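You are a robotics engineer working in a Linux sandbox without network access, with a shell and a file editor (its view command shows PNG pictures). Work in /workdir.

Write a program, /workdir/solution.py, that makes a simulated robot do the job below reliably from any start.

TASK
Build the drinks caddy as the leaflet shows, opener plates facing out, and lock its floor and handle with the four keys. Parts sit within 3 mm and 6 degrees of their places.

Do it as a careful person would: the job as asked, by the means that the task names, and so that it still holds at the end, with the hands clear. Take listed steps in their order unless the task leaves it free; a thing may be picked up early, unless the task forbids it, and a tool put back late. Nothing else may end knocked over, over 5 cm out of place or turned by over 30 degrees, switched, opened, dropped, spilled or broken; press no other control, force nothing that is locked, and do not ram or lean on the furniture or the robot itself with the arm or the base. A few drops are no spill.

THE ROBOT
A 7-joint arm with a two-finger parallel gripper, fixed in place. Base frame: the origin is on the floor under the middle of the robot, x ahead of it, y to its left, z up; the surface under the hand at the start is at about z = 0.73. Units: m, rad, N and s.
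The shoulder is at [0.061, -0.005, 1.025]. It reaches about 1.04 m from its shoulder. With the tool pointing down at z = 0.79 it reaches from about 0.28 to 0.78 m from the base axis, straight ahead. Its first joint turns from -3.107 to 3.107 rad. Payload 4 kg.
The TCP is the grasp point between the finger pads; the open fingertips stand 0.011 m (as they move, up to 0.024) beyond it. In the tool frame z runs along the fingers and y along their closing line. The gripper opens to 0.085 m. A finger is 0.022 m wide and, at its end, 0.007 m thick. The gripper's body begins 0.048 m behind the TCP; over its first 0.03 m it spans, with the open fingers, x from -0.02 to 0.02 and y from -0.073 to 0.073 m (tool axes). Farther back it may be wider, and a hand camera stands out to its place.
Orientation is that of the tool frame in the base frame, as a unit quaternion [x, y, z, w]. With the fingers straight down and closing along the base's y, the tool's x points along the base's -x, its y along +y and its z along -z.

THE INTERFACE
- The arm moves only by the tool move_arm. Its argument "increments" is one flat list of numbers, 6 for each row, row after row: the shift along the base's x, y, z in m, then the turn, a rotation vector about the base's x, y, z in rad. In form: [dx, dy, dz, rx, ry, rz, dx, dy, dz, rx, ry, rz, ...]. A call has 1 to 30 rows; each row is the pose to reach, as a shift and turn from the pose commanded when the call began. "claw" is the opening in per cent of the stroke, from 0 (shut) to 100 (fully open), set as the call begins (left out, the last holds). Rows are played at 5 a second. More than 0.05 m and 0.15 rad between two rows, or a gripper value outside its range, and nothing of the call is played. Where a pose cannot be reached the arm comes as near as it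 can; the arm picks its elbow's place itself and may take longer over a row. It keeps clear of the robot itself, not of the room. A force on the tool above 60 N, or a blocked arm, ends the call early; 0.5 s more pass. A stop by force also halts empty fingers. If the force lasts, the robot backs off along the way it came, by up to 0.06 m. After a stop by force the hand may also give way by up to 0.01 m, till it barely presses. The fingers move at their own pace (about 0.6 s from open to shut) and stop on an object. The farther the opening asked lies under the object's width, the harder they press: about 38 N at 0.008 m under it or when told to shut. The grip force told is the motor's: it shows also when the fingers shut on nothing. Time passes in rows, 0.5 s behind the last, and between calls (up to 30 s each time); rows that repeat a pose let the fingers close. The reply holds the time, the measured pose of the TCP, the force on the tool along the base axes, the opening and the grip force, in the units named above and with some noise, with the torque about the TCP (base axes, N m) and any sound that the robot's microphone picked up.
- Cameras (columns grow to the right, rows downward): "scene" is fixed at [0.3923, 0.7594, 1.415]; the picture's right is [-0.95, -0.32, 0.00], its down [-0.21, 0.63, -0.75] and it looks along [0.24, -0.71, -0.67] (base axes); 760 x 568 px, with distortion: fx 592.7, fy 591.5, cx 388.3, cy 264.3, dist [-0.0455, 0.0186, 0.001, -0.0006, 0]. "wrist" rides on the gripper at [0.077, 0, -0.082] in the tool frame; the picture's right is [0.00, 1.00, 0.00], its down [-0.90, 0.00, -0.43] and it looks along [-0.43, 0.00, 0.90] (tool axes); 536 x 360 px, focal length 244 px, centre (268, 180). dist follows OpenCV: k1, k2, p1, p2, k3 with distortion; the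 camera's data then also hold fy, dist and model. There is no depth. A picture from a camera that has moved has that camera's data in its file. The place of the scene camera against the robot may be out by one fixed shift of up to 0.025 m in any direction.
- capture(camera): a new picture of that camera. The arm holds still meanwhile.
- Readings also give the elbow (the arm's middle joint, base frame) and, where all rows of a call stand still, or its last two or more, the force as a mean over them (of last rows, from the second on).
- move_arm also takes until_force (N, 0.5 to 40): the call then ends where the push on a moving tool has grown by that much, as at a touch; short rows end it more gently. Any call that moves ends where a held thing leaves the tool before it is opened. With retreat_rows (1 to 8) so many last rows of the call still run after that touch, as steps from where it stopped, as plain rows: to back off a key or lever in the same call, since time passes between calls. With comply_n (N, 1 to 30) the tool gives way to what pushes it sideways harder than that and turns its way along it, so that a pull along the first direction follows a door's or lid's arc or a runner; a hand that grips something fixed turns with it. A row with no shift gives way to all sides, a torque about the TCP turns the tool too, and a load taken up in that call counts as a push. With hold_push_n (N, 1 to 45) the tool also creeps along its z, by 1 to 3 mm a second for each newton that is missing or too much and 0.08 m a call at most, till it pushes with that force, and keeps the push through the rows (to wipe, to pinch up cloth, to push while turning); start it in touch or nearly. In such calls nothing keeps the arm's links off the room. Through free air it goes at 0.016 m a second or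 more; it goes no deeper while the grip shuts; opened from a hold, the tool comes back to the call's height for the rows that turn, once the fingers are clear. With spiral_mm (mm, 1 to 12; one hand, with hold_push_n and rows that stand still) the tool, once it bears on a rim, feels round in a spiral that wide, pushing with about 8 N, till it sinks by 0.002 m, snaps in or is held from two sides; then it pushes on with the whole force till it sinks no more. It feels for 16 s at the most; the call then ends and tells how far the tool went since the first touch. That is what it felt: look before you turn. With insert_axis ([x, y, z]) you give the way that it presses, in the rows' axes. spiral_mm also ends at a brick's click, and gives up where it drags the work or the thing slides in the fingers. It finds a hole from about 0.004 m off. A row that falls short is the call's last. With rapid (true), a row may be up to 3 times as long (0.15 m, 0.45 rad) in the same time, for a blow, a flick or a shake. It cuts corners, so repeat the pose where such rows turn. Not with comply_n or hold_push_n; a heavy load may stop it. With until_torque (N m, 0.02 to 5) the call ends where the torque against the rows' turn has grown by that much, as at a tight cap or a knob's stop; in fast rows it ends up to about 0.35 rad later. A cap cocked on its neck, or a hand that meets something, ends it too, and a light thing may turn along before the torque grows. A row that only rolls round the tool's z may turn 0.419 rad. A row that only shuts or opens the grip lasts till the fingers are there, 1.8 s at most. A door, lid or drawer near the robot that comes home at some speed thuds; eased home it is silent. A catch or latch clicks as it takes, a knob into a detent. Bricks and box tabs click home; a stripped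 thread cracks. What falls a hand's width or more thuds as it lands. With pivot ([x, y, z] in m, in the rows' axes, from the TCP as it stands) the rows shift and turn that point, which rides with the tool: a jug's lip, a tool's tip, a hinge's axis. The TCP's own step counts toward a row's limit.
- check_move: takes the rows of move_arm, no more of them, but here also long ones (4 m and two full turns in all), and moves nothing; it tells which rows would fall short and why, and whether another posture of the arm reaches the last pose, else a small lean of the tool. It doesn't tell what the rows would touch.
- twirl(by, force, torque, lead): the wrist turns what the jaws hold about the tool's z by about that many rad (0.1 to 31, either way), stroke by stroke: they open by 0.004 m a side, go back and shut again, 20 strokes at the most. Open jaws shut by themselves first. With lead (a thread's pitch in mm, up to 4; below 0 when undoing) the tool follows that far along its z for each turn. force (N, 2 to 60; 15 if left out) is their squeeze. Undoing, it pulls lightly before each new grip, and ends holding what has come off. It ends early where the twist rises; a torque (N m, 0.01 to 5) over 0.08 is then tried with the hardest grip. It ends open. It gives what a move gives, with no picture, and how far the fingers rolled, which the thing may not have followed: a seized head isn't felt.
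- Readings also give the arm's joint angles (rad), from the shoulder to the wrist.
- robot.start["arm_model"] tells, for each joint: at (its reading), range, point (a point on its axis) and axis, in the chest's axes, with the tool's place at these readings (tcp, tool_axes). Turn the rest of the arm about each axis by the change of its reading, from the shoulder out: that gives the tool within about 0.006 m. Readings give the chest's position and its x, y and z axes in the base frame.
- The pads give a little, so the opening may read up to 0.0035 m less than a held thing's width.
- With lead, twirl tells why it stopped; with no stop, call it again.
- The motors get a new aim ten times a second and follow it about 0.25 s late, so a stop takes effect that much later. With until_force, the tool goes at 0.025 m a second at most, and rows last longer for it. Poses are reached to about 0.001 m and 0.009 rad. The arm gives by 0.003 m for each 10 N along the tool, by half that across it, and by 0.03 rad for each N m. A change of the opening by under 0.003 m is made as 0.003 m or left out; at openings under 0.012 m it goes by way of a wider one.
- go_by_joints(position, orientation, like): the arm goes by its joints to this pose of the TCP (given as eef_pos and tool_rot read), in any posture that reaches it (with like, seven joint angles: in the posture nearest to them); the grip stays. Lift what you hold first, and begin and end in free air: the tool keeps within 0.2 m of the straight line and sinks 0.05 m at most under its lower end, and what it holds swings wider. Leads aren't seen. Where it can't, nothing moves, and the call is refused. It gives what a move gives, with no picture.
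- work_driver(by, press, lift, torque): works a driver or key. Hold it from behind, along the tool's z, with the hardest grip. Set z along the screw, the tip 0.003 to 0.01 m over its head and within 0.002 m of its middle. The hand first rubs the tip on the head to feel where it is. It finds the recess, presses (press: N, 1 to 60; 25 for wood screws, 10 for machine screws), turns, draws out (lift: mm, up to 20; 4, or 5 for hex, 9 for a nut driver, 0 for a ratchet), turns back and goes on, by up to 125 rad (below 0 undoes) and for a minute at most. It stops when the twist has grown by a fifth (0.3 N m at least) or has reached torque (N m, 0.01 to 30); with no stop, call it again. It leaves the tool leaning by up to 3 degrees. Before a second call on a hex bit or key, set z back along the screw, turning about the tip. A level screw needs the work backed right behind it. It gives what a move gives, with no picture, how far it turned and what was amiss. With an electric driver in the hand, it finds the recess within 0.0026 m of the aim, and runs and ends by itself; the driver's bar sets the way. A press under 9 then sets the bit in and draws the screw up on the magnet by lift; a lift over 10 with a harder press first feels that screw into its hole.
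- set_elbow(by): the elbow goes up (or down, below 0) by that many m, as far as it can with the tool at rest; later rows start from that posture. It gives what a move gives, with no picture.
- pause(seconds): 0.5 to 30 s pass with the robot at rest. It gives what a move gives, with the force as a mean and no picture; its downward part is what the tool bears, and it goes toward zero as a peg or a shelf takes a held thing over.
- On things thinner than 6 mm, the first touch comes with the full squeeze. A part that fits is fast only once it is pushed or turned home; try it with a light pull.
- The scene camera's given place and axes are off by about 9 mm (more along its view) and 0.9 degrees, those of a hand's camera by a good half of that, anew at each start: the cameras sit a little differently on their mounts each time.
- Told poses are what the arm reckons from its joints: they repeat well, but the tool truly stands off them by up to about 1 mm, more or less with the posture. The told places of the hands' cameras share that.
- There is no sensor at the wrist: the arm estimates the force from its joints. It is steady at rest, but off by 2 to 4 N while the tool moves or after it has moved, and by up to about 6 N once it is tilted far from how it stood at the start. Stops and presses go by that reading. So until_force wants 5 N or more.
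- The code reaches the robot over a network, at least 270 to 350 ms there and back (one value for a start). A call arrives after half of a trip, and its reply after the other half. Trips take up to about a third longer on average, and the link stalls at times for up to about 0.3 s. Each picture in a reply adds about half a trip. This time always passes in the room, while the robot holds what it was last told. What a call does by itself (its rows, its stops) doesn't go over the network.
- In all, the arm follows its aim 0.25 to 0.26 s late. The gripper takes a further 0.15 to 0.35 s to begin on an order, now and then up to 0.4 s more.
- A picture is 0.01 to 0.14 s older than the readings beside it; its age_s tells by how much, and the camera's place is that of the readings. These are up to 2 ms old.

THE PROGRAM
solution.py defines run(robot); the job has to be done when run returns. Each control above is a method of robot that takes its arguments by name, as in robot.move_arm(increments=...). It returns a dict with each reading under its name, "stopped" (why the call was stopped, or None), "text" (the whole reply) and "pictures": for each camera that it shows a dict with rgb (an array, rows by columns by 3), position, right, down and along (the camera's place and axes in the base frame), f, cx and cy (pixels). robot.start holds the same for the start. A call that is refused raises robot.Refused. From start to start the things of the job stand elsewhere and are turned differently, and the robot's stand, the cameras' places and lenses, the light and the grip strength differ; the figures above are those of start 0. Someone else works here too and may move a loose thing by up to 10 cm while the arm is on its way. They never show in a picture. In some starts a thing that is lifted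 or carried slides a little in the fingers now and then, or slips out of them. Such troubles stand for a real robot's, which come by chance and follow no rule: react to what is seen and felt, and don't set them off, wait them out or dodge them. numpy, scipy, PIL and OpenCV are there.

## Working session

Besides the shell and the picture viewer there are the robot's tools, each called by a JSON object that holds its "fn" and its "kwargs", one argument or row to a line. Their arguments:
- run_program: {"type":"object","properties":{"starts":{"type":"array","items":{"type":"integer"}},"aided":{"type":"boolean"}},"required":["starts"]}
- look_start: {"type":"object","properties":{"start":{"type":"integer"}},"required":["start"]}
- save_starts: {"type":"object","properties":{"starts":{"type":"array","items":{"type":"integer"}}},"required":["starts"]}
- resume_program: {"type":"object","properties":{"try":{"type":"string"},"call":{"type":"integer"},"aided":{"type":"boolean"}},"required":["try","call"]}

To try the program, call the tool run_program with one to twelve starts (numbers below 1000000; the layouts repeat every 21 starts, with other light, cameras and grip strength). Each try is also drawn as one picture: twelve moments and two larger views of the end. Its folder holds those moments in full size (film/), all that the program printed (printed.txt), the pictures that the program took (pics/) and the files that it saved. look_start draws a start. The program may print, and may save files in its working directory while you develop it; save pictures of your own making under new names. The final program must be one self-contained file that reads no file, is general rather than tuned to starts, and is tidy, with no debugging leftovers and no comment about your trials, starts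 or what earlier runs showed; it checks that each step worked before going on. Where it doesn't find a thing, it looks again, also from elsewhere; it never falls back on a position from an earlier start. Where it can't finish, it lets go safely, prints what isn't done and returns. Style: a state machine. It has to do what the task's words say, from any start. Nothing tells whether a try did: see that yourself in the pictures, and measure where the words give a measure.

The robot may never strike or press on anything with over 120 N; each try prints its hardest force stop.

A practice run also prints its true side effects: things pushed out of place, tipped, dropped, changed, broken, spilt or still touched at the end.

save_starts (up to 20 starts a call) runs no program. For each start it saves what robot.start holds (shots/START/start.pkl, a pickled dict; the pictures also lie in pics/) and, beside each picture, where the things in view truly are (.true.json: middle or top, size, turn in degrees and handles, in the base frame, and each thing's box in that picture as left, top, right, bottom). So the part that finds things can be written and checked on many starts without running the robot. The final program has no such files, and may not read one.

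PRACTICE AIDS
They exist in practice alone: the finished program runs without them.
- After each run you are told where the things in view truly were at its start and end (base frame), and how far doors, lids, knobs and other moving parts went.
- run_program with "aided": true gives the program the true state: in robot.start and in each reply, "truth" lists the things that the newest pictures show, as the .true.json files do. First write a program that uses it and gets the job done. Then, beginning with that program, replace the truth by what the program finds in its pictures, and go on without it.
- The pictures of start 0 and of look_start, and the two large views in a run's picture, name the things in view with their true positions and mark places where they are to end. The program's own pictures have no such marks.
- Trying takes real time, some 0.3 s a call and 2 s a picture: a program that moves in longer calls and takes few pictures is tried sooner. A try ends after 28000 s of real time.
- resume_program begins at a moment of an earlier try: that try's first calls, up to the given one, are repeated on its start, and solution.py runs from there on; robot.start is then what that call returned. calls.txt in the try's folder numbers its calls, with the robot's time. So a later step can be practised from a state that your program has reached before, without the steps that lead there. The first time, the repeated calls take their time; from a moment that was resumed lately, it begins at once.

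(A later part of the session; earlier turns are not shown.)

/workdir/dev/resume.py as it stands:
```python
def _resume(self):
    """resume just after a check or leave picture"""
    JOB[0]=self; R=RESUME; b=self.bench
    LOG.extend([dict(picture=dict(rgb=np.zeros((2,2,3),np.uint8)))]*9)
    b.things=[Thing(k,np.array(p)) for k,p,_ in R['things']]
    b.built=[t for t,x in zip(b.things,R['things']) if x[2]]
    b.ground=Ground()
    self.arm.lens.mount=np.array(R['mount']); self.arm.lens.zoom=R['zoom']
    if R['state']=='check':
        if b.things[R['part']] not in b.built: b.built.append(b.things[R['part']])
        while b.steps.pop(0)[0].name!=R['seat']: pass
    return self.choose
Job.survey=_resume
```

View /workdir/pics/a.png

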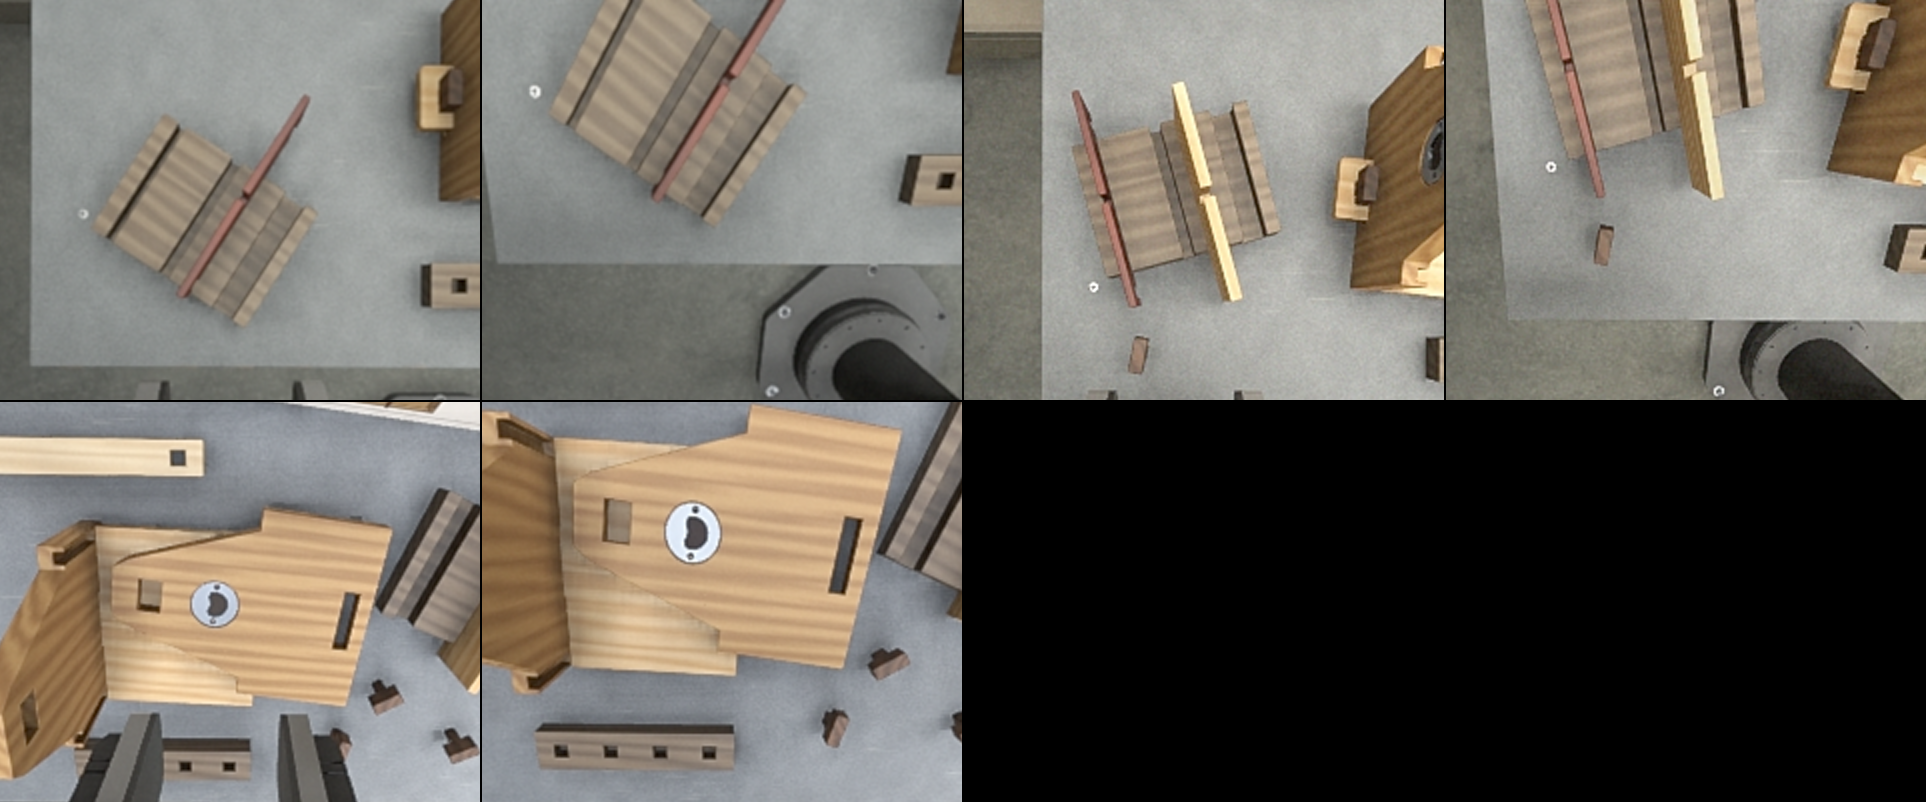

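```bash
cd /workdir && grep -E "^==|!!|stock|\?\?" runs/029_start201/dbg.txt | sed -n '/DROPPED/,$p' | awk '/\?\?/{k=$2$3$4$5$6$7$8$9$10$11; if(seen[k]++)next} {print}' | cut -c1-165 | head -70
```

```text
!! DROPPED side
!! trouble in carry : the arm did not get to its pose (dropped)
    ?? caddy side lies at [0.564, 0.273, 0.749] yaw -90.0 tilt 64
    ?? tusk key lies at [0.523, 0.379, 0.742] yaw -5.0 tilt 65
    ?? tusk key lies at [0.489, 0.376, 0.736] yaw -78.0 tilt 90
    stock [('side', 2, [0.565, 0.241, 0.733]), ('key', 2, [0.481, 0.395, 0.735]), ('key', 1, [0.518, 0.353, 0.744])]
== key's spot on the table: key at [0.481, 0.395, 0.735] merit -2.5 grip [-20.81  -7.66  21.  ] z [ 0.94  0.34 -0.  ]
    ?? tusk key is 22 mm off the model: [0.477, 0.401, 0.791] yaw -2.0 tilt 90
    ?? tusk key is 22 mm off the model: [0.476, 0.401, 0.768] yaw -5.0 tilt 90
    ?? tusk key lies at [0.477, 0.4, 0.736] yaw -140.0 tilt 90
== key's spot on the table: key at [0.518, 0.353, 0.744] merit 6.1 grip [ 0.  14.5 21. ] z [-0. -1. -0.]
    ?? tusk key lies at [0.522, 0.379, 0.778] yaw -7.0 tilt 66
    ?? tusk key lies at [0.516, 0.377, 0.772] yaw 171.0 tilt 66
    ?? tusk key lies at [0.516, 0.377, 0.742] yaw 171.0 tilt 65
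== key's spot on the table: key at [0.521, 0.402, 0.744] merit 6.7 grip [-0.   13.88 41.46] z [ 0.   -0.82 -0.57]
    ?? tusk key lies at [0.516, 0.376, 0.777] yaw 171.0 tilt 65
    ?? tusk key lies at [0.5, 0.376, 0.744] yaw -88.0 tilt 90
    ?? tusk key lies at [0.476, 0.4, 0.736] yaw -142.0 tilt 90
!! trouble in leave : the key is not where it was
    stock [('side', 2, [0.565, 0.241, 0.733]), ('key', 2, [0.493, 0.414, 0.735]), ('key', 1, [0.477, 0.377, 0.744])]
== key's spot on the table: key at [0.493, 0.414, 0.735] merit 3.9 grip [-20.81  -7.66  21.  ] z [ 0.94  0.34 -0.  ]
    ?? tusk key is 22 mm off the model: [0.476, 0.441, 0.771] yaw 56.0 tilt 90
    ?? tusk key is 21 mm off the model: [0.476, 0.441, 0.768] yaw 56.0 tilt 90
    ?? tusk key lies at [0.477, 0.441, 0.736] yaw -137.0 tilt 90
== key's spot on the table: key at [0.477, 0.377, 0.744] merit 6.3 grip [-0.  14.5 21. ] z [ 0. -1. -0.]
    ?? tusk key is 31 mm off the model: [0.5, 0.376, 0.779] yaw -87.0 tilt 89
    ?? tusk key is 28 mm off the model: [0.472, 0.376, 0.789] yaw 128.0 tilt 89
    ?? tusk key lies at [0.472, 0.377, 0.744] yaw 128.0 tilt 90
== key's spot on the table: key at [0.495, 0.395, 0.744] merit 8.6 grip [-0.   12.6  43.67] z [ 0.   -0.71 -0.71]
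    ?? tusk key is 31 mm off the model: [0.472, 0.376, 0.779] yaw 128.0 tilt 90
    ?? tusk key is 6 mm off the model: [0.497, 0.381, 0.789] yaw -97.0 tilt 180
    ?? tusk key lies at [0.496, 0.381, 0.751] yaw -97.0 tilt 180
== key's spot on the table: key at [0.492, 0.456, 0.735] merit 4.1 grip [-19.88  -0.    21.  ] z [ 1.  0. -0.]
    ?? tusk key is 22 mm off the model: [0.477, 0.44, 0.771] yaw -116.0 tilt 90
    ?? tusk key is 21 mm off the model: [0.497, 0.46, 0.767] yaw -18.0 tilt 90
    ?? tusk key lies at [0.497, 0.46, 0.736] yaw 133.0 tilt 90
== key's spot on the table: key at [0.511, 0.445, 0.735] merit 8.4 grip [20.67  0.   43.23] z [-0.71 -0.   -0.71]
== side's spot on the table: side at [0.565, 0.241, 0.733] merit -10.0 grip [-16.12  47.41  36.  ] z [ 0.94 -0.34 -0.  ]
!! trouble in carry : the arm did not get to its pose (None)
    ?? caddy side is 73 mm off the model: [0.608, -0.171, 0.995] yaw -179.0 tilt 90
    ?? caddy side is 74 mm off the model: [0.428, -0.17, 0.995] yaw -179.0 tilt 91
    ?? caddy side is 73 mm off the model: [0.608, 0.151, 0.995] yaw -179.0 tilt 91
    ?? caddy side is 73 mm off the model: [0.428, 0.15, 0.995] yaw -179.0 tilt 91
    stock [('side', 1, [0.408, 0.429, 0.999])]
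    ?? caddy side is 83 mm off the model: [0.457, 0.325, 0.997] yaw -99.0 tilt 90
    ?? caddy side lies at [0.457, 0.32, 0.805] yaw -99.0 tilt 90
== side's spot on the table: side at [0.422, 0.325, 0.805] merit 7.8 grip [  0.   -56.65  53.65] z [ 0.    0.71 -0.71]
    ?? caddy side lies at [0.415, 0.411, 0.734] yaw -28.0 tilt 90
    ?? tusk key lies at [0.493, 0.423, 0.736] yaw -80.0 tilt 90
    ?? tusk key lies at [0.489, 0.472, 0.736] yaw -34.0 tilt 90
!! trouble in approach : the side is not where it was
    stock [('side', 2, [0.452, 0.409, 0.734]), ('key', 2, [0.49, 0.444, 0.735]), ('key', 2, [0.495, 0.452, 0.735])]
== key's spot on the table: key at [0.495, 0.452, 0.735] merit -1.1 grip [-22.21  -0.    12.83] z [0.94 0.   0.34]
    ?? tusk key is 23 mm off the model: [0.497, 0.36, 0.811] yaw -155.0 tilt 90
    ?? tusk key is 23 mm off the model: [0.496, 0.359, 0.767] yaw -157.0 tilt 90
    ?? tusk key lies at [0.496, 0.36, 0.736] yaw 81.0 tilt 90
== key's spot on the table: key at [0.49, 0.444, 0.735] merit -1.3 grip [-20.81   7.66  21.  ] z [ 0.94 -0.34 -0.  ]
    ?? tusk key is 23 mm off the model: [0.475, 0.301, 0.791] yaw -142.0 tilt 90
    ?? tusk key is 23 mm off the model: [0.476, 0.301, 0.767] yaw -146.0 tilt 90
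    ?? tusk key lies at [0.476, 0.301, 0.736] yaw -148.0 tilt 90
== key's spot on the table: key at [0.495, 0.312, 0.735] merit 8.8 grip [20.67  0.   43.23] z [-0.71 -0.   -0.71]
== key's spot on the table: key at [0.5, 0.38, 0.735] merit 6.9 grip [-19.88  -0.    21.  ] z [ 1.  0. -0.]
    ?? tusk key is 21 mm off the model: [0.496, 0.36, 0.77] yaw 122.0 tilt 90
    ?? tusk key is 22 mm off the model: [0.497, 0.381, 0.768] yaw 135.0 tilt 90
    ?? tusk key lies at [0.496, 0.38, 0.736] yaw -7.0 tilt 90
== key's spot on the table: key at [0.517, 0.378, 0.735] merit 8.4 grip [-20.67   0.    43.23] z [ 0.71 -0.   -0.71]
== side's spot on the table: side at [0.452, 0.409, 0.734] merit 8.3 grip [-16.46  50.52  36.  ] z [ 0.71 -0.71 -0.  ]
    ?? caddy side is 84 mm off the model: [0.457, 0.401, 0.836] yaw 42.0 tilt 90
    ?? caddy side lies at [0.456, 0.4, 0.805] yaw 42.0 tilt 90
== side's spot on the table: side at [0.432, 0.426, 0.805] merit 8.5 grip [  0.   -56.65  53.65] z [ 0.    0.71 -0.71]
```

```bash
cd /workdir && grep -E "^==|!!|stock|\?\?" runs/029_start204/dbg.txt | sed -n '/DROPPED/,$p' | awk '/\?\?/{k=$2$3$4$5$6$7$8$9$10$11; if(seen[k]++)next} {print}' | cut -c1-165 | head -40; grep -E "^==|!!|stock|\?\?|try|plate" runs/029_start202/dbg.txt | sed -n '/DROPPED/,$p' | cut -c1-150 | head -24
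```

```text
!! DROPPED side
!! trouble in carry : the arm did not get to its pose (dropped)
    ?? caddy side lies at [0.36, 0.593, 0.734] yaw -175.0 tilt 90
!! trouble in list_things : the side is not to be seen
    stock [('side', 2, [0.323, 0.589, 0.734])]
== side's spot on the table: side at [0.323, 0.589, 0.734] merit 6.7 grip [16.76 49.48 36.  ] z [-0.82 -0.57 -0.  ]
    ?? caddy side is 85 mm off the model: [0.405, 0.643, 0.875] yaw -77.0 tilt 90
    ?? caddy side is 83 mm off the model: [0.405, 0.643, 0.836] yaw -77.0 tilt 90
    ?? caddy side lies at [0.405, 0.643, 0.805] yaw -77.0 tilt 90
== side's spot on the table: side at [0.441, 0.65, 0.805] merit 8.4 grip [-0.   56.65 53.65] z [ 0.   -0.71 -0.71]
    ?? caddy side lies at [0.303, 0.628, 0.004] yaw -59.0 tilt 90
!! trouble in approach : the side is not where it was
!! trouble in list_things : the side is not to be seen
!! trouble in list_things : the side is not to be seen
!! DROPPED end
!! trouble in carry : the arm did not get to its pose (dropped)
    ?? caddy end is 387 mm off the model: [0.58, 0.193, 0.836] yaw 94.0 tilt 0
    ?? caddy end is 387 mm off the model: [0.58, 0.193, 0.836] yaw 94.0 tilt 0
    ?? caddy end is 387 mm off the model: [0.58, 0.193, 0.836] yaw 94.0 tilt 0
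    ?? caddy end is 387 mm off the model: [0.58, 0.193, 0.836] yaw 94.0 tilt 0
    ?? caddy end is 387 mm off the model: [0.58, 0.193, 0.836] yaw 94.0 tilt 0
    ?? caddy end is 387 mm off the model: [0.58, 0.193, 0.836] yaw 94.0 tilt 0
      try end 0.27 [0.59 0.24 0.74] [0. 0. 1.]
      try end 0.35 [ 0.66 -0.19  0.74] [0. 0. 1.]
      try end 0.71 [0.58 0.18 0.73] [0. 0. 1.]
      try end 0.56 [0.6  0.19 0.73] [0. 0. 1.]
      try end 0.35 [ 0.57 -0.63  0.74] [-1.  0.  0.]
      try end 0.39 [ 0.44 -0.55  0.74] [-1.  0.  0.]
      try end 0.3 [ 0.57 -0.63  0.74] [1. 0. 0.]
      try end 0.38 [ 0.44 -0.55  0.74] [1. 0. 0.]
      try end 0.6 [0.58 0.18 0.75] [0. 0. 1.]
      try end 0.33 [0.6  0.19 0.75] [0. 0. 1.]
      try end 0.43 [ 0.5  -0.58  0.77] [-1.  0.  0.]
      try end 0.35 [ 0.65 -0.5   0.77] [-1.  0.  0.]
      try end 0.42 [ 0.5  -0.58  0.76] [1. 0. 0.]
      try end 0.36 [ 0.65 -0.5   0.76] [1. 0. 0.]
      try end 0.18 0.36 380 14 [ 0.49 -0.59  0.74] [ 0.98 -0.22  0.03]
      try end 0.16 0.38 381 18 [ 0.49 -0.6   0.74] [ 0.98 -0.21  0.06]
```

```bash
cd /workdir; ls; wc -l src/*.py; cat build.py; cat dev/force.py
```

```text
build.py
d.sh
dev
pics
runs
s.sh
shots
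solution.py
src
src_old1
src_v24
src_v28
start0
tab.py
   382 src/a_geometry.py
   255 src/b_vision.py
   210 src/c_arm.py
   406 src/d_plan.py
   345 src/e_find.py
   634 src/f_job.py
  2232 total
"""python build.py [final] [resume RUN PIC [done=N]] [extra.py ...]"""
import glob,sys,re,pickle,base64
s=''.join(open(f).read() for f in sorted(glob.glob('/workdir/src/*.py')))
if 'final' not in sys.argv:
    body=s[s.index('# ------------------------------------------------------------ states'):s.index('\ndef run(')]
    s+='\nSTATES=%r\n'%re.findall(r'    def (\w+)\(self\)',body)+open('/workdir/dev/debug.py').read()
    if 'resume' in sys.argv:
        i=sys.argv.index('resume'); x=pickle.load(open(f'/workdir/runs/{sys.argv[i+1]}/log.pkl','rb'))[int(sys.argv[i+2])]
        d=dict(things=[(k,p.tolist(),b) for k,p,b in x.get('after') or x['things']],mount=x['mount'].tolist(),zoom=float(x['zoom']),part=x['part'],seat=x['seat'],state=x['state'])
        s+=f'RESUME={d!r}\n'+open('/workdir/dev/resume.py').read(); print('picture was call',x['call'],x['state'],x['seat'])
    for a in sys.argv[1:]:
        if a.endswith('.py'): s+=open(a).read()
open('/workdir/solution.py','w').write(s); compile(s,'solution.py','exec'); print(s.count('\n'),'lines')

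# ---- practice only: drop parts on purpose
import random
CHANCE={'end':0.3,'side':0.5,'cross divider':0.6,'short divider':0.6}
_sg=Spy.__getattr__
def _forced(s,n):
    f=_sg(s,n)
    if n!='move_arm': return f
    def g(**k):
        j=JOB[0]; D=s.__dict__
        if 'rng' not in D: D['rng']=random.Random(repr(s.start['joint angles'])); D['seen']=set(); D['left']=None
        if j is not None and j.bench.steps and j.bench.steps[0][0].kind=='handle' and j.hold is None: print('>> practice over'); raise SystemExit
        if j is not None and j.hold is not None and j.dbg in('lift','carry') and j.errand.seat.manner!='park':
            if j.errand.seat.name not in D['seen']:
                D['seen'].add(j.errand.seat.name)
                D['left']=D['rng'].randint(2,8 if j.errand.part.kind=='end' else 17) if D['rng'].random()<CHANCE.get(j.errand.part.kind,0) else None
            rows=len(k['increments'])//6
            if D['left'] is not None and D['left']<=rows:
                f(increments=k['increments'][:6*D['left']]); D['left']=None
                f(increments=[0.]*6,claw=(j.errand.grip.width+8)/0.852); print('!! DROPPED',j.errand.part.kind)
                return dict(f(increments=[0.]*6,claw=0),stopped='dropped')
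            if D['left'] is not None: D['left']-=rows
        else: D['left']=None
        return f(**k)
    return g
Spy.__getattr__=_forced
STEPS_ALL=STEPS
_bi=Bench.__init__
def _binit(self):
    _bi(self); self.steps=[s for s in self.steps]
Bench.__init__=_binit
MOST_SETBACKS=9
_rec=Job.recover
def _recover(self):
    t=str(self.last_trouble); self.same=getattr(self,'same',0)+1 if t==getattr(self,'prev',None) and 'dropped' not in t else 0; self.prev=t
    if self.same>=1 and ('no way' in t or 'seen' in t) or self.same>=2: print('>> stuck:',t); raise SystemExit
    return _rec(self)
Job.recover=_recover
```

```bash
cd /workdir; cat src/a_geometry.py src/b_vision.py
```

```text
from contextlib import suppress
from copy import copy
from functools import lru_cache, partial

import cv2
import numpy as np
from scipy.ndimage import gaussian_filter1d
from scipy.spatial import ConvexHull
from scipy.spatial.transform import Rotation

MM = 0.001
DEG = np.pi / 180
TABLE = 0.73


# ---------------------------------------------------------------- poses

def turn(vector):
    return Rotation.from_rotvec(vector).as_matrix()


def pose(position=(0, 0, 0), rotation=None):
    out = np.eye(4)
    out[:3, 3] = position
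    if rotation is not None:
        out[:3, :3] = rotation
    return out


def shift(x=0.0, y=0.0, z=0.0):
    """A translation given in millimetres."""
    return pose((x * MM, y * MM, z * MM))


def spin(x=0.0, y=0.0, z=0.0):
    """A rotation vector given in degrees."""
    return pose(rotation=turn(np.array([x, y, z]) * DEG))


def on_table(x, y, yaw):
    return pose((x, y, TABLE), turn([0, 0, yaw]))


def inv(a):
    return pose(-a[:3, :3].T @ a[:3, 3], a[:3, :3].T)


def apply(a, points):
    return np.asarray(points) @ a[:3, :3].T + a[:3, 3]


def from_step(step):
    return pose(step[:3], turn(step[3:6]))


def to_step(a):
    return np.r_[a[:3, 3], Rotation.from_matrix(a[:3, :3]).as_rotvec()]


def step_between(a, b):
    """Shift and turn, in base axes, that lead from pose a to pose b."""
    return np.r_[b[:3, 3] - a[:3, 3], Rotation.from_matrix(b[:3, :3] @ a[:3, :3].T).as_rotvec()]


def stepped(a, step):
    return pose(a[:3, 3] + step[:3], turn(step[3:]) @ a[:3, :3])


def apart(a, b):
    """Distance in millimetres and angle in degrees between two poses."""
    step = step_between(a, b)
    return np.linalg.norm(step[:3]) / MM, np.linalg.norm(step[3:]) / DEG


def heading(a):
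    return np.arctan2(a[1, 0], a[0, 0])


def levelled(a, height=TABLE):
    """The upright pose at a given height that is nearest to a."""
    return pose((a[0, 3], a[1, 3], height), turn([0, 0, heading(a)]))


def wrap(angle):
    return (angle + np.pi) % (2 * np.pi) - np.pi


def between(a, b, length, angle):
    """Evenly spaced poses after a, up to and including b."""
    step = step_between(a, b)
    count = int(np.ceil(max(np.linalg.norm(step[:3]) / length, np.linalg.norm(step[3:]) / angle, 1)))
    return [stepped(a, step * (k + 1) / count) for k in range(count)]


# ---------------------------------------------------------------- shapes

def rectangle(u0, u1, v0, v1):
    return [(u0, v0), (u1, v0), (u1, v1), (u0, v1)]


def mirrored(half):
    """A whole outline from its right half, which is listed from bottom to top."""
    return list(half) + [(-u, v) for u, v in half[::-1]]


class Shape:
    """Convex solids for hiding and collisions, and the edges that a camera can see.

    Outlines are in millimetres, counter-clockwise in the two axes that follow `axis`."""

    def __init__(self):
        self.solids, self.edges = [], []

    @staticmethod
    def _lift(axis, flat, height):
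        return np.roll(np.r_[height, flat], axis)

    def solid(self, axis, outline, low, high, spacing=7.0):
        ring = cv2.convexHull(np.array(outline, np.float32))[:, 0].astype(float)
        up = self._lift(axis, (0, 0), 1.0)
        planes, points = [np.r_[up, high * MM], np.r_[-up, -low * MM]], []
        for a, b in zip(ring, np.roll(ring, -1, 0)):
            normal = np.array([b[1] - a[1], a[0] - b[0]]) / np.linalg.norm(b - a)
            planes.append(np.r_[self._lift(axis, normal, 0), normal @ a * MM])
            for p, q in (((a, low), (b, low)), ((a, high), (b, high)), ((a, low), (a, high))):
                p, q = self._lift(axis, *p), self._lift(axis, *q)
                points.append(np.linspace(p, q, int(np.linalg.norm(q - p) / spacing) + 2) * MM)
        self.solids.append((np.array(planes), np.vstack(points)))
        return self

    def edge(self, a, b, face, other):
        self.edges.append((np.array(a) * MM, np.array(b) * MM, face, other))
        return self

    def rim(self, axis, outline, low, high, faces=(-1, 1), corners=True):
        """The edges of an extruded outline; a clockwise outline is a hole."""
        ring = np.array(outline, float)
        up = self._lift(axis, (0, 0), 1.0)
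        runs = np.roll(ring, -1, 0) - ring
        normals = [self._lift(axis, np.array([r[1], -r[0]]) / np.linalg.norm(r), 0) for r in runs]
        for k, a in enumerate(ring):
            for face in faces:
                level = high if face > 0 else low
                self.edge(self._lift(axis, a, level), self._lift(axis, a + runs[k], level), face * up, normals[k])
            bend = np.cross(normals[k - 1], normals[k]) @ up
            if corners and bend > 0.25:
                self.edge(self._lift(axis, a, low), self._lift(axis, a, high), normals[k - 1], normals[k])
        return self

    def hole(self, axis, outline, low, high):
        return self.rim(axis, outline[::-1], low, high, corners=False)

    def block(self, axis, outline, low, high):
        return self.solid(axis, outline, low, high).rim(axis, outline, low, high)


def floor_shape():
    """Origin on the table under the middle; x runs along the tenons."""
    shape = Shape().solid(2, rectangle(-68, 68, -80, 80), 12, 24).solid(2, rectangle(-112, 112, -25, 25), 12, 24)
    shape.solid(2, rectangle(-62, 62, -76, 76), 0, 12)
    shape.rim(2, mirrored([(68, -80), (68, -25), (112, -25), (112, 25), (68, 25), (68, 80)]), 12, 24)
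    for x in (-92.5, 92.5):
        shape.hole(2, rectangle(x - 6.1, x + 6.1, -6.1, 6.1), 12, 24)
    return shape


def end_shape():
    """Origin in the middle of the foot; the opener plate faces +x, the grooves -x."""
    peak = [(64, 100), (28, 201), (20, 212)]
    shape = Shape().solid(0, rectangle(-80, 80, 0, 100), -9, 9).solid(0, mirrored(peak), -9, 9)
    shape.solid(0, rectangle(-17, 17, 116, 150), 9, 11.5)
    shape.rim(0, mirrored([(80, 0), (80, 100)] + peak), -9, 9)
    shape.hole(0, rectangle(-13.7, 13.7, 172.3, 191.7), -9, 9)
    return shape


def board_shape(thickness, half):
    """A standing board: x across its faces, y along it, origin in the middle of its foot."""
    length, height = np.max(half, 0)
    shape = Shape().solid(0, rectangle(-length, length, 0, height), -thickness / 2, thickness / 2)
    return shape.rim(0, mirrored(half), -thickness / 2, thickness / 2)


def handle_shape():
    shape = Shape().block(2, rectangle(-112, 112, -13, 13), 0, 18)
    for x in (-92.5, 92.5):
        shape.hole(2, rectangle(x - 6.1, x + 6.1, -6.1, 6.1), 0, 18)
    return shape


def key_shape():
    """Origin at the tip of the shank; the head is long in y."""
    shape = Shape().solid(0, rectangle(-14, 14, 22, 42), -5.5, 5.5, 4).solid(0, rectangle(-5.5, 5.5, 0, 22), -5.5, 5.5, 4)
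    shape.rim(0, rectangle(-14, 14, 22, 42), -5.5, 5.5)
    for x in (-1, 1):
        for y in (-1, 1):
            shape.edge((5.5 * x, 5.5 * y, 2), (5.5 * x, 5.5 * y, 22), np.array([x, 0, 0]), np.array([0, y, 0]))
    return shape


def key_block_shape():
    shape = Shape().block(2, rectangle(-88, 88, -18, 18), 0, 24)
    for x in (-66, -22, 22, 66):
        shape.hole(2, rectangle(x - 6.3, x + 6.3, -6.3, 6.3), 0, 24)
    return shape


def leaflet_shape():
    """Origin in the middle of the lower edge; the sheet leans back toward +x."""
    shape = Shape().solid(1, [(0, 0), (265, 186), (0, 193)], -210, 210, 12)
    face, back = np.array([-0.819, 0, 0.574]), np.array([0.819, 0, -0.574])
    corners = [(0, -210, 0), (0, 210, 0), (186, 210, 265), (186, -210, 265)]
    for a, b in zip(corners, corners[1:] + corners[:1]):
        shape.edge(a, b, face, back)
    return shape


SHAPES = {
    "floor": floor_shape(),
    "end": end_shape(),
    "side": board_shape(8, [(75, 0), (75, 72), (3.5, 72), (3.5, 48)]),
    "cross divider": board_shape(6, [(67.5, 0), (67.5, 24), (76.5, 24), (76.5, 0), (84, 0), (84, 48), (3.5, 48), (3.5, 24)]),
    "short divider": board_shape(6, [(3.5, 24), (3.5, 0), (67, 0), (67, 48)]),
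    "handle": handle_shape(),
    "key": key_shape(),
    "rack": Shape().block(2, rectangle(-73.5, 73.5, -55, 55), 0, 26),
    "key block": key_block_shape(),
    "leaflet": leaflet_shape(),
}
RACK_SLOTS = {"end": shift(-52, 0, 8), "side": shift(4, 0, 8), "divider": shift(56, 0, 8)}


def resting(kind, *turns):
    """The poses in which a part rests on the table, over the origin: upright, then after each of some turns."""
    points = np.vstack([points for _, points in SHAPES[kind].solids])
    poses = [np.eye(4)]
    for turned in turns:
        low, high = apply(turned, points).min(0), apply(turned, points).max(0)
        poses.append(pose(-np.r_[(low + high)[:2] / 2, low[2]]) @ turned)
    return poses


BOARDS = ("side", "cross divider", "short divider")
RESTS = {kind: resting(kind) for kind in SHAPES}
RESTS.update({kind: resting(kind, spin(x=90), spin(y=90), spin(x=180)) for kind in BOARDS + ("key",)})
RESTS.update({"handle": resting("handle", spin(y=90), spin(x=90)), "end": resting("end", spin(y=90), spin(y=-90))})
# For each rest, the one that is a quarter turn nearer to upright.
NEXT_REST = {"key": (0, 0, 0, 2), "handle": (0, 0, 1), "end": (0, 0, 0), **{kind: (0, 0, 1, 1) for kind in BOARDS}}
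HALF_TURN = spin(z=180)


def flips(kind):
    """The turns that leave a part the same."""
    return [np.eye(4)] + [HALF_TURN] * (kind not in ("end", "floor"))


def nearest_rest(thing):
    """The number of the rest that a thing is nearest to, and that rest's pose."""
    rests = [(k, rest @ flip) for k, rest in enumerate(RESTS[thing.kind]) for flip in flips(thing.kind)]
    return max(rests, key=lambda rest: rest[1][2, :3] @ thing.place[2, :3])


def lean(thing, rest):
    """The angle in degrees by which a thing is tipped out of one of its rests."""
    return min(np.arccos(np.clip((RESTS[thing.kind][rest] @ flip)[2, :3] @ thing.place[2, :3], -1, 1)) for flip in flips(thing.kind)) / DEG


def is_fallen(thing):
    return lean(thing, 0) > 5


def settled(thing):
    """The pose in which a thing comes to rest on the table."""
    rest = nearest_rest(thing)[1]
    return levelled(thing.place @ inv(rest)) @ rest


class Thing:
    def __init__(self, kind, place, shape=None):
        self.kind, self.place, self.shape = kind, place, shape or SHAPES[kind]
        self.parkings = 0


class Solids:
    """The convex solids of several things, gathered in one frame."""

    def __init__(self, things):
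        self.planes, self.points = [], []
        for thing in things:
            for planes, points in thing.shape.solids:
                normals = planes[:, :3] @ thing.place[:3, :3].T
                self.planes.append(np.c_[normals, planes[:, 3] + normals @ thing.place[:3, 3]])
                self.points.append(apply(thing.place, points))
        self.cloud = np.vstack(self.points + [np.zeros((0, 3))])
        self.low = np.array([p.min(0) for p in self.points]).reshape(-1, 3)
        self.high = np.array([p.max(0) for p in self.points]).reshape(-1, 3)

    def hide(self, points, eye, grow):
        """Which points lie behind a solid, seen from the eye."""
        if not self.planes or not len(points):
            return np.zeros(len(points), bool)
        planes = np.vstack(self.planes)
        first = np.cumsum([0] + [len(p) for p in self.planes[:-1]])
        height = points @ planes[:, :3].T - planes[:, 3] - grow
        slope = (eye - points) @ planes[:, :3].T
        slope[np.abs(slope) < 1e-9] = 1e-9
        cross = -height / slope
        enter = np.maximum.reduceat(np.where(slope < 0, cross, 0), first, 1)
        leave = np.minimum.reduceat(np.where(slope > 0, cross, 1), first, 1)
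        return (np.maximum(enter, 0) < np.minimum(leave, 1)).any(1)

    def gap(self, other, place, reach=0.02):
        """The least distance, up to `reach`, to another set of solids that stands at `place`."""
        best = reach
        if not self.planes:
            return best
        middle = apply(place, (other.low + other.high) / 2)
        half = (other.high - other.low) / 2 @ np.abs(place[:3, :3]).T
        spread = np.maximum(self.low[:, None] - (middle + half), (middle - half) - self.high[:, None]).max(2)
        back = inv(place)
        for i, k in zip(*np.nonzero(spread < reach)):
            if spread[i, k] < best:
                for planes, points in ((self.planes[i], apply(place, other.points[k])),
                                       (other.planes[k], apply(back, self.points[i]))):
                    best = min(best, (points @ planes[:, :3].T - planes[:, 3]).max(1).min())
        return best


# ---------------------------------------------------------------- the hand

FULL_OPENING = 85.2
OCTAGON = np.array([(np.cos(a), np.sin(a)) for a in (np.arange(8) + 0.5) * np.pi / 4]) * 1.08
CAMERA_MOUNT = pose((0.0769, 0, -0.0803), turn([0, -25.5 * DEG, 0]) @ turn([0, 0, np.pi / 2]))


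def finger_swing(opening):
    """How far the finger links are swung in, and how far the tips stand beyond the TCP (mm)."""
    out = 37 - (FULL_OPENING - opening) / 2
    return np.arcsin(37 / 57.5) - np.arcsin(out / 57.5), np.sqrt(57.5 ** 2 - out ** 2) - 33


def finger_shape(opening):
    swing, tip = finger_swing(opening)
    half = opening / 2
    knuckle = (30.6 + 31.5 * np.cos(swing) + 4.1 * np.sin(swing), -83.5 + 31.5 * np.sin(swing) - 4.1 * np.cos(swing))
    shape = Shape()
    for side in (-1, 1):
        def sided(outline):
            return np.array(outline) * (side, 1)

        def links(pivots):
            return sided(np.vstack([np.array(p) + 6.3 * OCTAGON for p in pivots]))

        shape.solid(0, sided(rectangle(half, half + 7, tip - 38, tip)), -11, 11, 4)
        shape.solid(0, sided(rectangle(half + 6, half + 14, tip - 38, tip - 8)), -11, 11, 5)
        shape.solid(0, links([(half + 7.5, tip - 42), (half + 25.5, tip - 46), knuckle, (30.6, -83.5)]), -14, 14)
        shape.solid(0, links([(half + 7.5, tip - 44.5), (13.2, -77.5)]), -19.5, 19.5)
    shape.solid(0, [(-22, -63), (22, -63), (40, -82), (40, -100), (-40, -100), (-40, -82)], -20, 20)
    for side in (-1, 1):
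        inner, ahead, back = np.array([0, -side, 0]), np.array([0, 0, 1]), np.array([-1, 0, 0])
        shape.edge((-10, side * half, tip), (10, side * half, tip), inner, ahead)
        shape.edge((-11, side * half, tip - 2), (-11, side * half, tip - 30), inner, back)
        shape.edge((11, side * (half + 0.5), tip), (11, side * (half + 6), tip), -back, ahead)
    return shape


def hand_shape(opening):
    shape = finger_shape(opening)
    shape.solid(2, 39 * OCTAGON, -190, -96, 10).solid(2, 48 * OCTAGON, -350, -190, 20)
    shape.solid(2, rectangle(-55, -33, -18, 18), -124, -83)
    shape.solid(1, [(-90, 63), (-80, 90), (-108, 102), (-135, 40), (-124, 38)], -16, 16)
    shape.solid(2, rectangle(35, 80, -49, 49), -168, -135, 10)
    return shape


def grasp(point, toward, tilt, roll=0.0, opening=28.0):
    """The tool's pose over an upright part, with the middle of the fingertips at `point` (mm).

    The camera stands toward the bearing `toward`; `tilt` swings the fingertips to the camera's
    side and `roll` swings them along the closing line (all in degrees)."""
    return (shift(*point) @ spin(z=toward) @ spin(y=-tilt) @ spin(x=180 + roll)
            @ shift(z=-finger_swing(opening)[1]))


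# ---------------------------------------------------------------- pictures and edge fitting

class Lens:
    """Corrections to the hand camera's told pose and focal length."""

    def __init__(self):
        self.mount, self.zoom = np.eye(4), 1.0


class View:
    """One picture of the hand camera; the fingers and any `held` things (in the tool's frame) hide a part of it."""

    def __init__(self, picture, opening, lens, held=()):
        self.rgb = picture["rgb"].astype(np.float32)
        axes = np.c_[picture["right"], picture["down"], picture["along"]]
        self.told = pose(picture["position"], Rotation.from_matrix(axes).as_matrix())
        self.tool = self.told @ inv(CAMERA_MOUNT)
        self.focal, self.centre = picture["f"], np.array([picture["cx"], picture["cy"]])
        self.hand = Thing("hand", self.tool, finger_shape(opening))
        self.blinds = Solids([self.hand] + [Thing(t.kind, self.tool @ t.place) for t in held])
        self.lens = lens

    @property
    def camera(self):
        return self.told @ self.lens.mount

    def project(self, points):
        local = apply(inv(self.camera), points)
        return local[:, :2] / np.maximum(local[:, 2:], 1e-3) * self.focal * self.lens.zoom + self.centre

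    def inside(self, pixels, border=3):
        size = np.array(self.rgb.shape[1::-1])
        return ((pixels > border) & (pixels < size - 1 - border)).all(1)

    def sees(self, points, others=None):
        eye = self.camera[:3, 3]
        seen = self.inside(self.project(points))
        seen[seen] = ~self.blinds.hide(points[seen], eye, 1.2 * MM)
        if others is not None:
            seen[seen] = ~others.hide(points[seen], eye, -0.4 * MM)
        return seen

    def read(self, pixels, image=None):
        """The picture's values at a two-dimensional array of pixel positions."""
        pixels = pixels.astype(np.float32)
        return cv2.remap(self.rgb if image is None else image, pixels[..., 0], pixels[..., 1],
                         cv2.INTER_LINEAR, borderMode=cv2.BORDER_REPLICATE)


class Samples:
    """Points on the visible edges of some things, with the picture's contrast across each."""

    STEP, GAMMA = 0.5, 2.4

    def __init__(self, view, things, others, reach, spacing=3.0):
        self.view, self.reach = view, reach
        play = (0.3 if len(things) > 1 else 0.1) * MM
        eye = view.camera[:3, 3]
        points, runs, labels = [np.zeros((0, 3))], [np.zeros((0, 3))], [np.zeros(0, int)]
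        for thing in things:
            local_eye = apply(inv(thing.place), eye)
            for a, b, face, other in thing.shape.edges:
                if max(face @ (local_eye - a), other @ (local_eye - a)) <= 0:
                    continue
                ends = apply(thing.place, [a, b])
                length = min(np.linalg.norm(np.subtract(*view.project(ends))), 400)
                if length > 4:
                    along = np.linspace(1.8 / length, 1 - 1.8 / length, max(int(length / spacing), 1))
                    points.append(ends[0] + along[:, None] * (ends[1] - ends[0]))
                    runs.append(np.tile((b - a) @ thing.place[:3, :3].T / np.linalg.norm(b - a), (len(along), 1)))
                    labels.append(np.full(len(along), len(labels)))
        points, runs, labels = np.vstack(points), np.vstack(runs), np.concatenate(labels)
        if things[0].kind == "hand":
            seen = view.inside(view.project(points))
        else:
            seen = view.sees(points, Solids(things))
            seen[seen] = ~others.hide(points[seen], eye, 0.2 * MM)
        self.points, labels = points[seen], labels[seen]
        self.count = len(self.points)
        if not self.count:
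            return
        self.pixels = view.project(self.points)
        tangent = view.project(self.points + runs[seen] * MM) - self.pixels
        tangent /= np.linalg.norm(tangent, axis=1, keepdims=True)
        self.normal = tangent[:, ::-1] * (1, -1)
        self.weight = 1 / np.maximum(np.bincount(labels)[labels] / 6, 1) / self._crowding(tangent, labels)
        self.play = play * view.focal / np.linalg.norm(self.points - eye, axis=1)
        self._scan(tangent)

    def _crowding(self, tangent, labels):
        """Parallel edges that lie close together in the picture disturb each other."""
        offset = self.pixels[None] - self.pixels[:, None]
        across = np.abs((offset * self.normal[:, None]).sum(2))
        along = np.abs((offset * tangent[:, None]).sum(2))
        near = (across < 2.8) & (along < 3) & (labels[None] != labels[:, None]) & (np.abs(tangent @ tangent.T) > 0.9)
        return np.where(near.any(1), 6.0, 1.0)

    def _scan(self, tangent):
        self.offsets = np.arange(-self.reach - 3, self.reach + 3.01, self.STEP)
        line = self.pixels[:, None] + self.offsets[None, :, None] * self.normal[:, None]
        colour = sum(self.view.read(line + k * tangent[:, None]) for k in (-1.2, 0, 1.2)) / 3
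        level = gaussian_filter1d(colour.mean(2), 2 / self.STEP, axis=1, mode="nearest")
        self.contrast = self._steepness(colour) / (level + 40)
        sharp = self._steepness(255 * (colour / 255) ** self.GAMMA)
        left, middle, right = sharp[:, :-2], sharp[:, 1:-1], sharp[:, 2:]
        peak = (middle > left) & (middle >= right) & (self.contrast[:, 1:-1] > 0.022)
        self.peak_at = self.offsets[1:-1] + self.STEP * 0.5 * (left - right) / np.minimum(left - 2 * middle + right, -1e-6)
        self.peak_size = np.where(peak, np.minimum(self.contrast[:, 1:-1] / 0.09, 1.0), 0)

    def _steepness(self, colour):
        slope = gaussian_filter1d(colour, 0.7 / self.STEP, axis=1, order=1, mode="nearest") / self.STEP
        return np.linalg.norm(2 * slope - slope.mean(2, keepdims=True), axis=2) / np.sqrt(3)

    def camera_motion(self):
        """Pixels of movement across the edges for a movement of the points in the camera's frame."""
        local = apply(inv(self.view.camera), self.points)
        scale = self.view.focal / local[:, 2:]
        return local, np.c_[self.normal, -(self.normal * local[:, :2]).sum(1) / local[:, 2]] * scale

    def motion(self, frame):
        """The same for a step (shift and turn) of the things in the axes of `frame`."""
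        gradient = self.camera_motion()[1] @ self.view.camera[:3, :3].T @ frame[:3, :3]
        return np.c_[gradient, np.cross(apply(inv(frame), self.points), gradient)]

    def lens_motion(self):
        """The same for a step of the camera on its mount and a change of its focal length."""
        local, gradient = self.camera_motion()
        return np.c_[-gradient, -np.cross(local, gradient), ((self.pixels - self.view.centre) * self.normal).sum(1)]

    def match(self, predicted, width):
        """For each sample the edge nearest to its predicted offset, and the trust in it."""
        trust = self.peak_size * np.exp(-0.5 * (self.peak_at - predicted[:, None]) ** 2 / (width ** 2 + self.play[:, None] ** 2))
        best = trust.argmax(1)
        rows = np.arange(self.count)
        return self.peak_at[rows, best], trust[rows, best]

    def votes(self, motion, steps):
        """How well each of many steps lays the samples on edges."""
        support = np.minimum(self.contrast / 0.09, 1.0)
        support = support - 0.5 * gaussian_filter1d(support, 2.5 / self.STEP, axis=1, mode="nearest")
        index = np.rint((motion @ steps.T - self.offsets[0]) / self.STEP).astype(int)
        index = np.clip(index, 0, len(self.offsets) - 1)
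        return np.sqrt(self.weight) @ np.take_along_axis(support, index, 1)


def solve(groups, motions, prior, start, widths):
    """Robust least squares for a step that lays the samples on the picture's edges.

    `prior` holds the step's standard deviations, `start` the part of it already taken."""
    step = np.zeros(len(prior))
    for width in widths:
        normal = np.diag(1 / prior ** 2)
        right = -start / prior ** 2
        for group, motion in zip(groups, motions):
            found, trust = group.match(motion @ step, width)
            weighted = motion.T * (trust * group.weight / (0.25 ** 2 + 4 * group.play ** 2))
            normal = normal + weighted @ motion
            right = right + weighted @ found
        step = np.linalg.solve(normal, right)
    return step


class Fit:
    """Lays a rigid group of things on the edges in some pictures, beginning from the step `seed`.

    `prior` gives how far the group may be off, in the axes of `frame` (mm and degrees);
    `search` maps up to three of these six freedoms to a range that is tried throughout."""

    UNIT = np.array([MM] * 3 + [DEG] * 3)

    def __init__(self, views, things, others, frame, prior, search=None, seed=(0,) * 6):
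        self.views, self.things, self.others, self.frame = views, things, others, frame
        self.score, self.count, self.move = 0.0, 0, np.eye(4)
        self._advance(np.array(seed) * self.UNIT)
        if search:
            self._search(search)
        taken = np.zeros(6)
        for widths in ((1.5, 1.2, 1.0), (0.9, 0.7, 0.6, 0.6)):
            groups = self._sample(3)
            if not groups:
                return
            motions = [g.motion(self.move @ frame) for g in groups]
            step = solve(groups, motions, np.array(prior) * self.UNIT, taken, widths)
            taken += step
            self._advance(step)
        hits = [g.match(m @ step, 0.8)[1] > 0.2 for g, m in zip(groups, motions)]
        weights = np.sqrt(np.concatenate([g.weight for g in groups]))
        self.count = len(weights)
        self.score = weights @ np.concatenate(hits) / (weights.sum() + 1)

    @property
    def offset(self):
        """The whole step in millimetres and degrees."""
        return to_step(inv(self.frame) @ self.move @ self.frame) / self.UNIT

    def moved(self):
        return [Thing(t.kind, from_step(to_step(self.move @ t.place)), t.shape) for t in self.things]

    def adopt(self):
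        """Moves things that stand on the table to their new places, at the heights they had."""
        for thing, moved in zip(self.things, self.moved()):
            step = step_between(thing.place, moved.place) * (1, 1, 0, 0, 0, 1)
            thing.place = from_step(to_step(stepped(thing.place, step)))

    def _advance(self, step):
        self.move = self.move @ self.frame @ from_step(step) @ inv(self.frame)

    def _sample(self, reach, spacing=3.0):
        groups = [Samples(view, self.moved(), self.others, reach, spacing) for view in self.views]
        return [g for g in groups if g.count]

    def _search(self, search):
        groups, frame = self._sample(1, 5.0), self.move @ self.frame
        if not groups:
            return
        speed = np.percentile(np.abs(np.vstack([g.motion(frame) for g in groups])), 90, axis=0) * self.UNIT
        spans = {axis: span * speed[axis] for axis, span in search.items()}
        lines = [np.linspace(-span, span, 2 * int(np.clip(np.ceil(spans[axis]), 1, 12)) + 1) * self.UNIT[axis]
                 for axis, span in search.items()]
        steps = np.zeros((np.prod([len(line) for line in lines]), 6))
        steps[:, list(search)] = np.stack(np.meshgrid(*lines), -1).reshape(-1, len(lines))
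        groups = self._sample(int(min(sum(spans.values()), 45)) + 1, 5.0)
        self._advance(steps[sum(g.votes(g.motion(frame), steps) for g in groups).argmax()])


def fit_on_table(views, things, others, seeds=((0,) * 6,)):
    """The best fit of things that can only have slid and turned on the table."""
    frame, others = levelled(things[0].place), Solids(others)
    prior = [4, 4, 0.1 if things[0].kind == "key" else 0.5, 0.03, 0.03, 3]
    fits = [Fit(views, things, others, frame, prior, search, seed) for seed in seeds for search in (None, {0: 6, 1: 6, 5: 4})]
    return max(fits, key=lambda fit: fit.score - 0.04 * (fit is not fits[0]))


def calibrate(views, floor, others):
    """Corrects the views' lens and the floor's place together; returns the share of edges met."""
    prior = np.r_[np.array([5, 5, 9, 1, 1, 1]) * Fit.UNIT, 0.005, np.array([30, 30, 0.15, 0.05, 0.05, 10]) * Fit.UNIT]
    lens, others = views[0].lens, Solids(others)
    total = np.r_[to_step(lens.mount), lens.zoom - 1, np.zeros(6)]
    for reach, widths in ((12, (6, 5, 4, 3)), (6, (3, 2, 1.5)), (3, (1.2, 0.8)), (3, (0.7, 0.6, 0.6))):
        groups = [g for g in (Samples(view, [floor], others, reach) for view in views) if g.count]
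        motions = [np.c_[g.lens_motion(), g.motion(floor.place)] for g in groups]
        step = solve(groups, motions, prior, total, widths)
        total += step
        floor.place = floor.place @ from_step(step[7:])
        lens.mount, lens.zoom = from_step(total[:6]), 1 + total[6]
    floor.place = levelled(floor.place)
    return np.mean(np.concatenate([g.match(m @ step, 0.8)[1] > 0.2 for g, m in zip(groups, motions)]))


def centre_fingers(views):
    """Shifts the lens sideways so that the fingers are seen where they are."""
    fits = [Fit([view], [view.hand], None, view.tool, [0.01, 3, 0.01, 0.01, 0.01, 0.01], {1: 3}) for view in views]
    views[0].lens.mount = shift(-np.median([fit.offset[1] for fit in fits])) @ views[0].lens.mount
```

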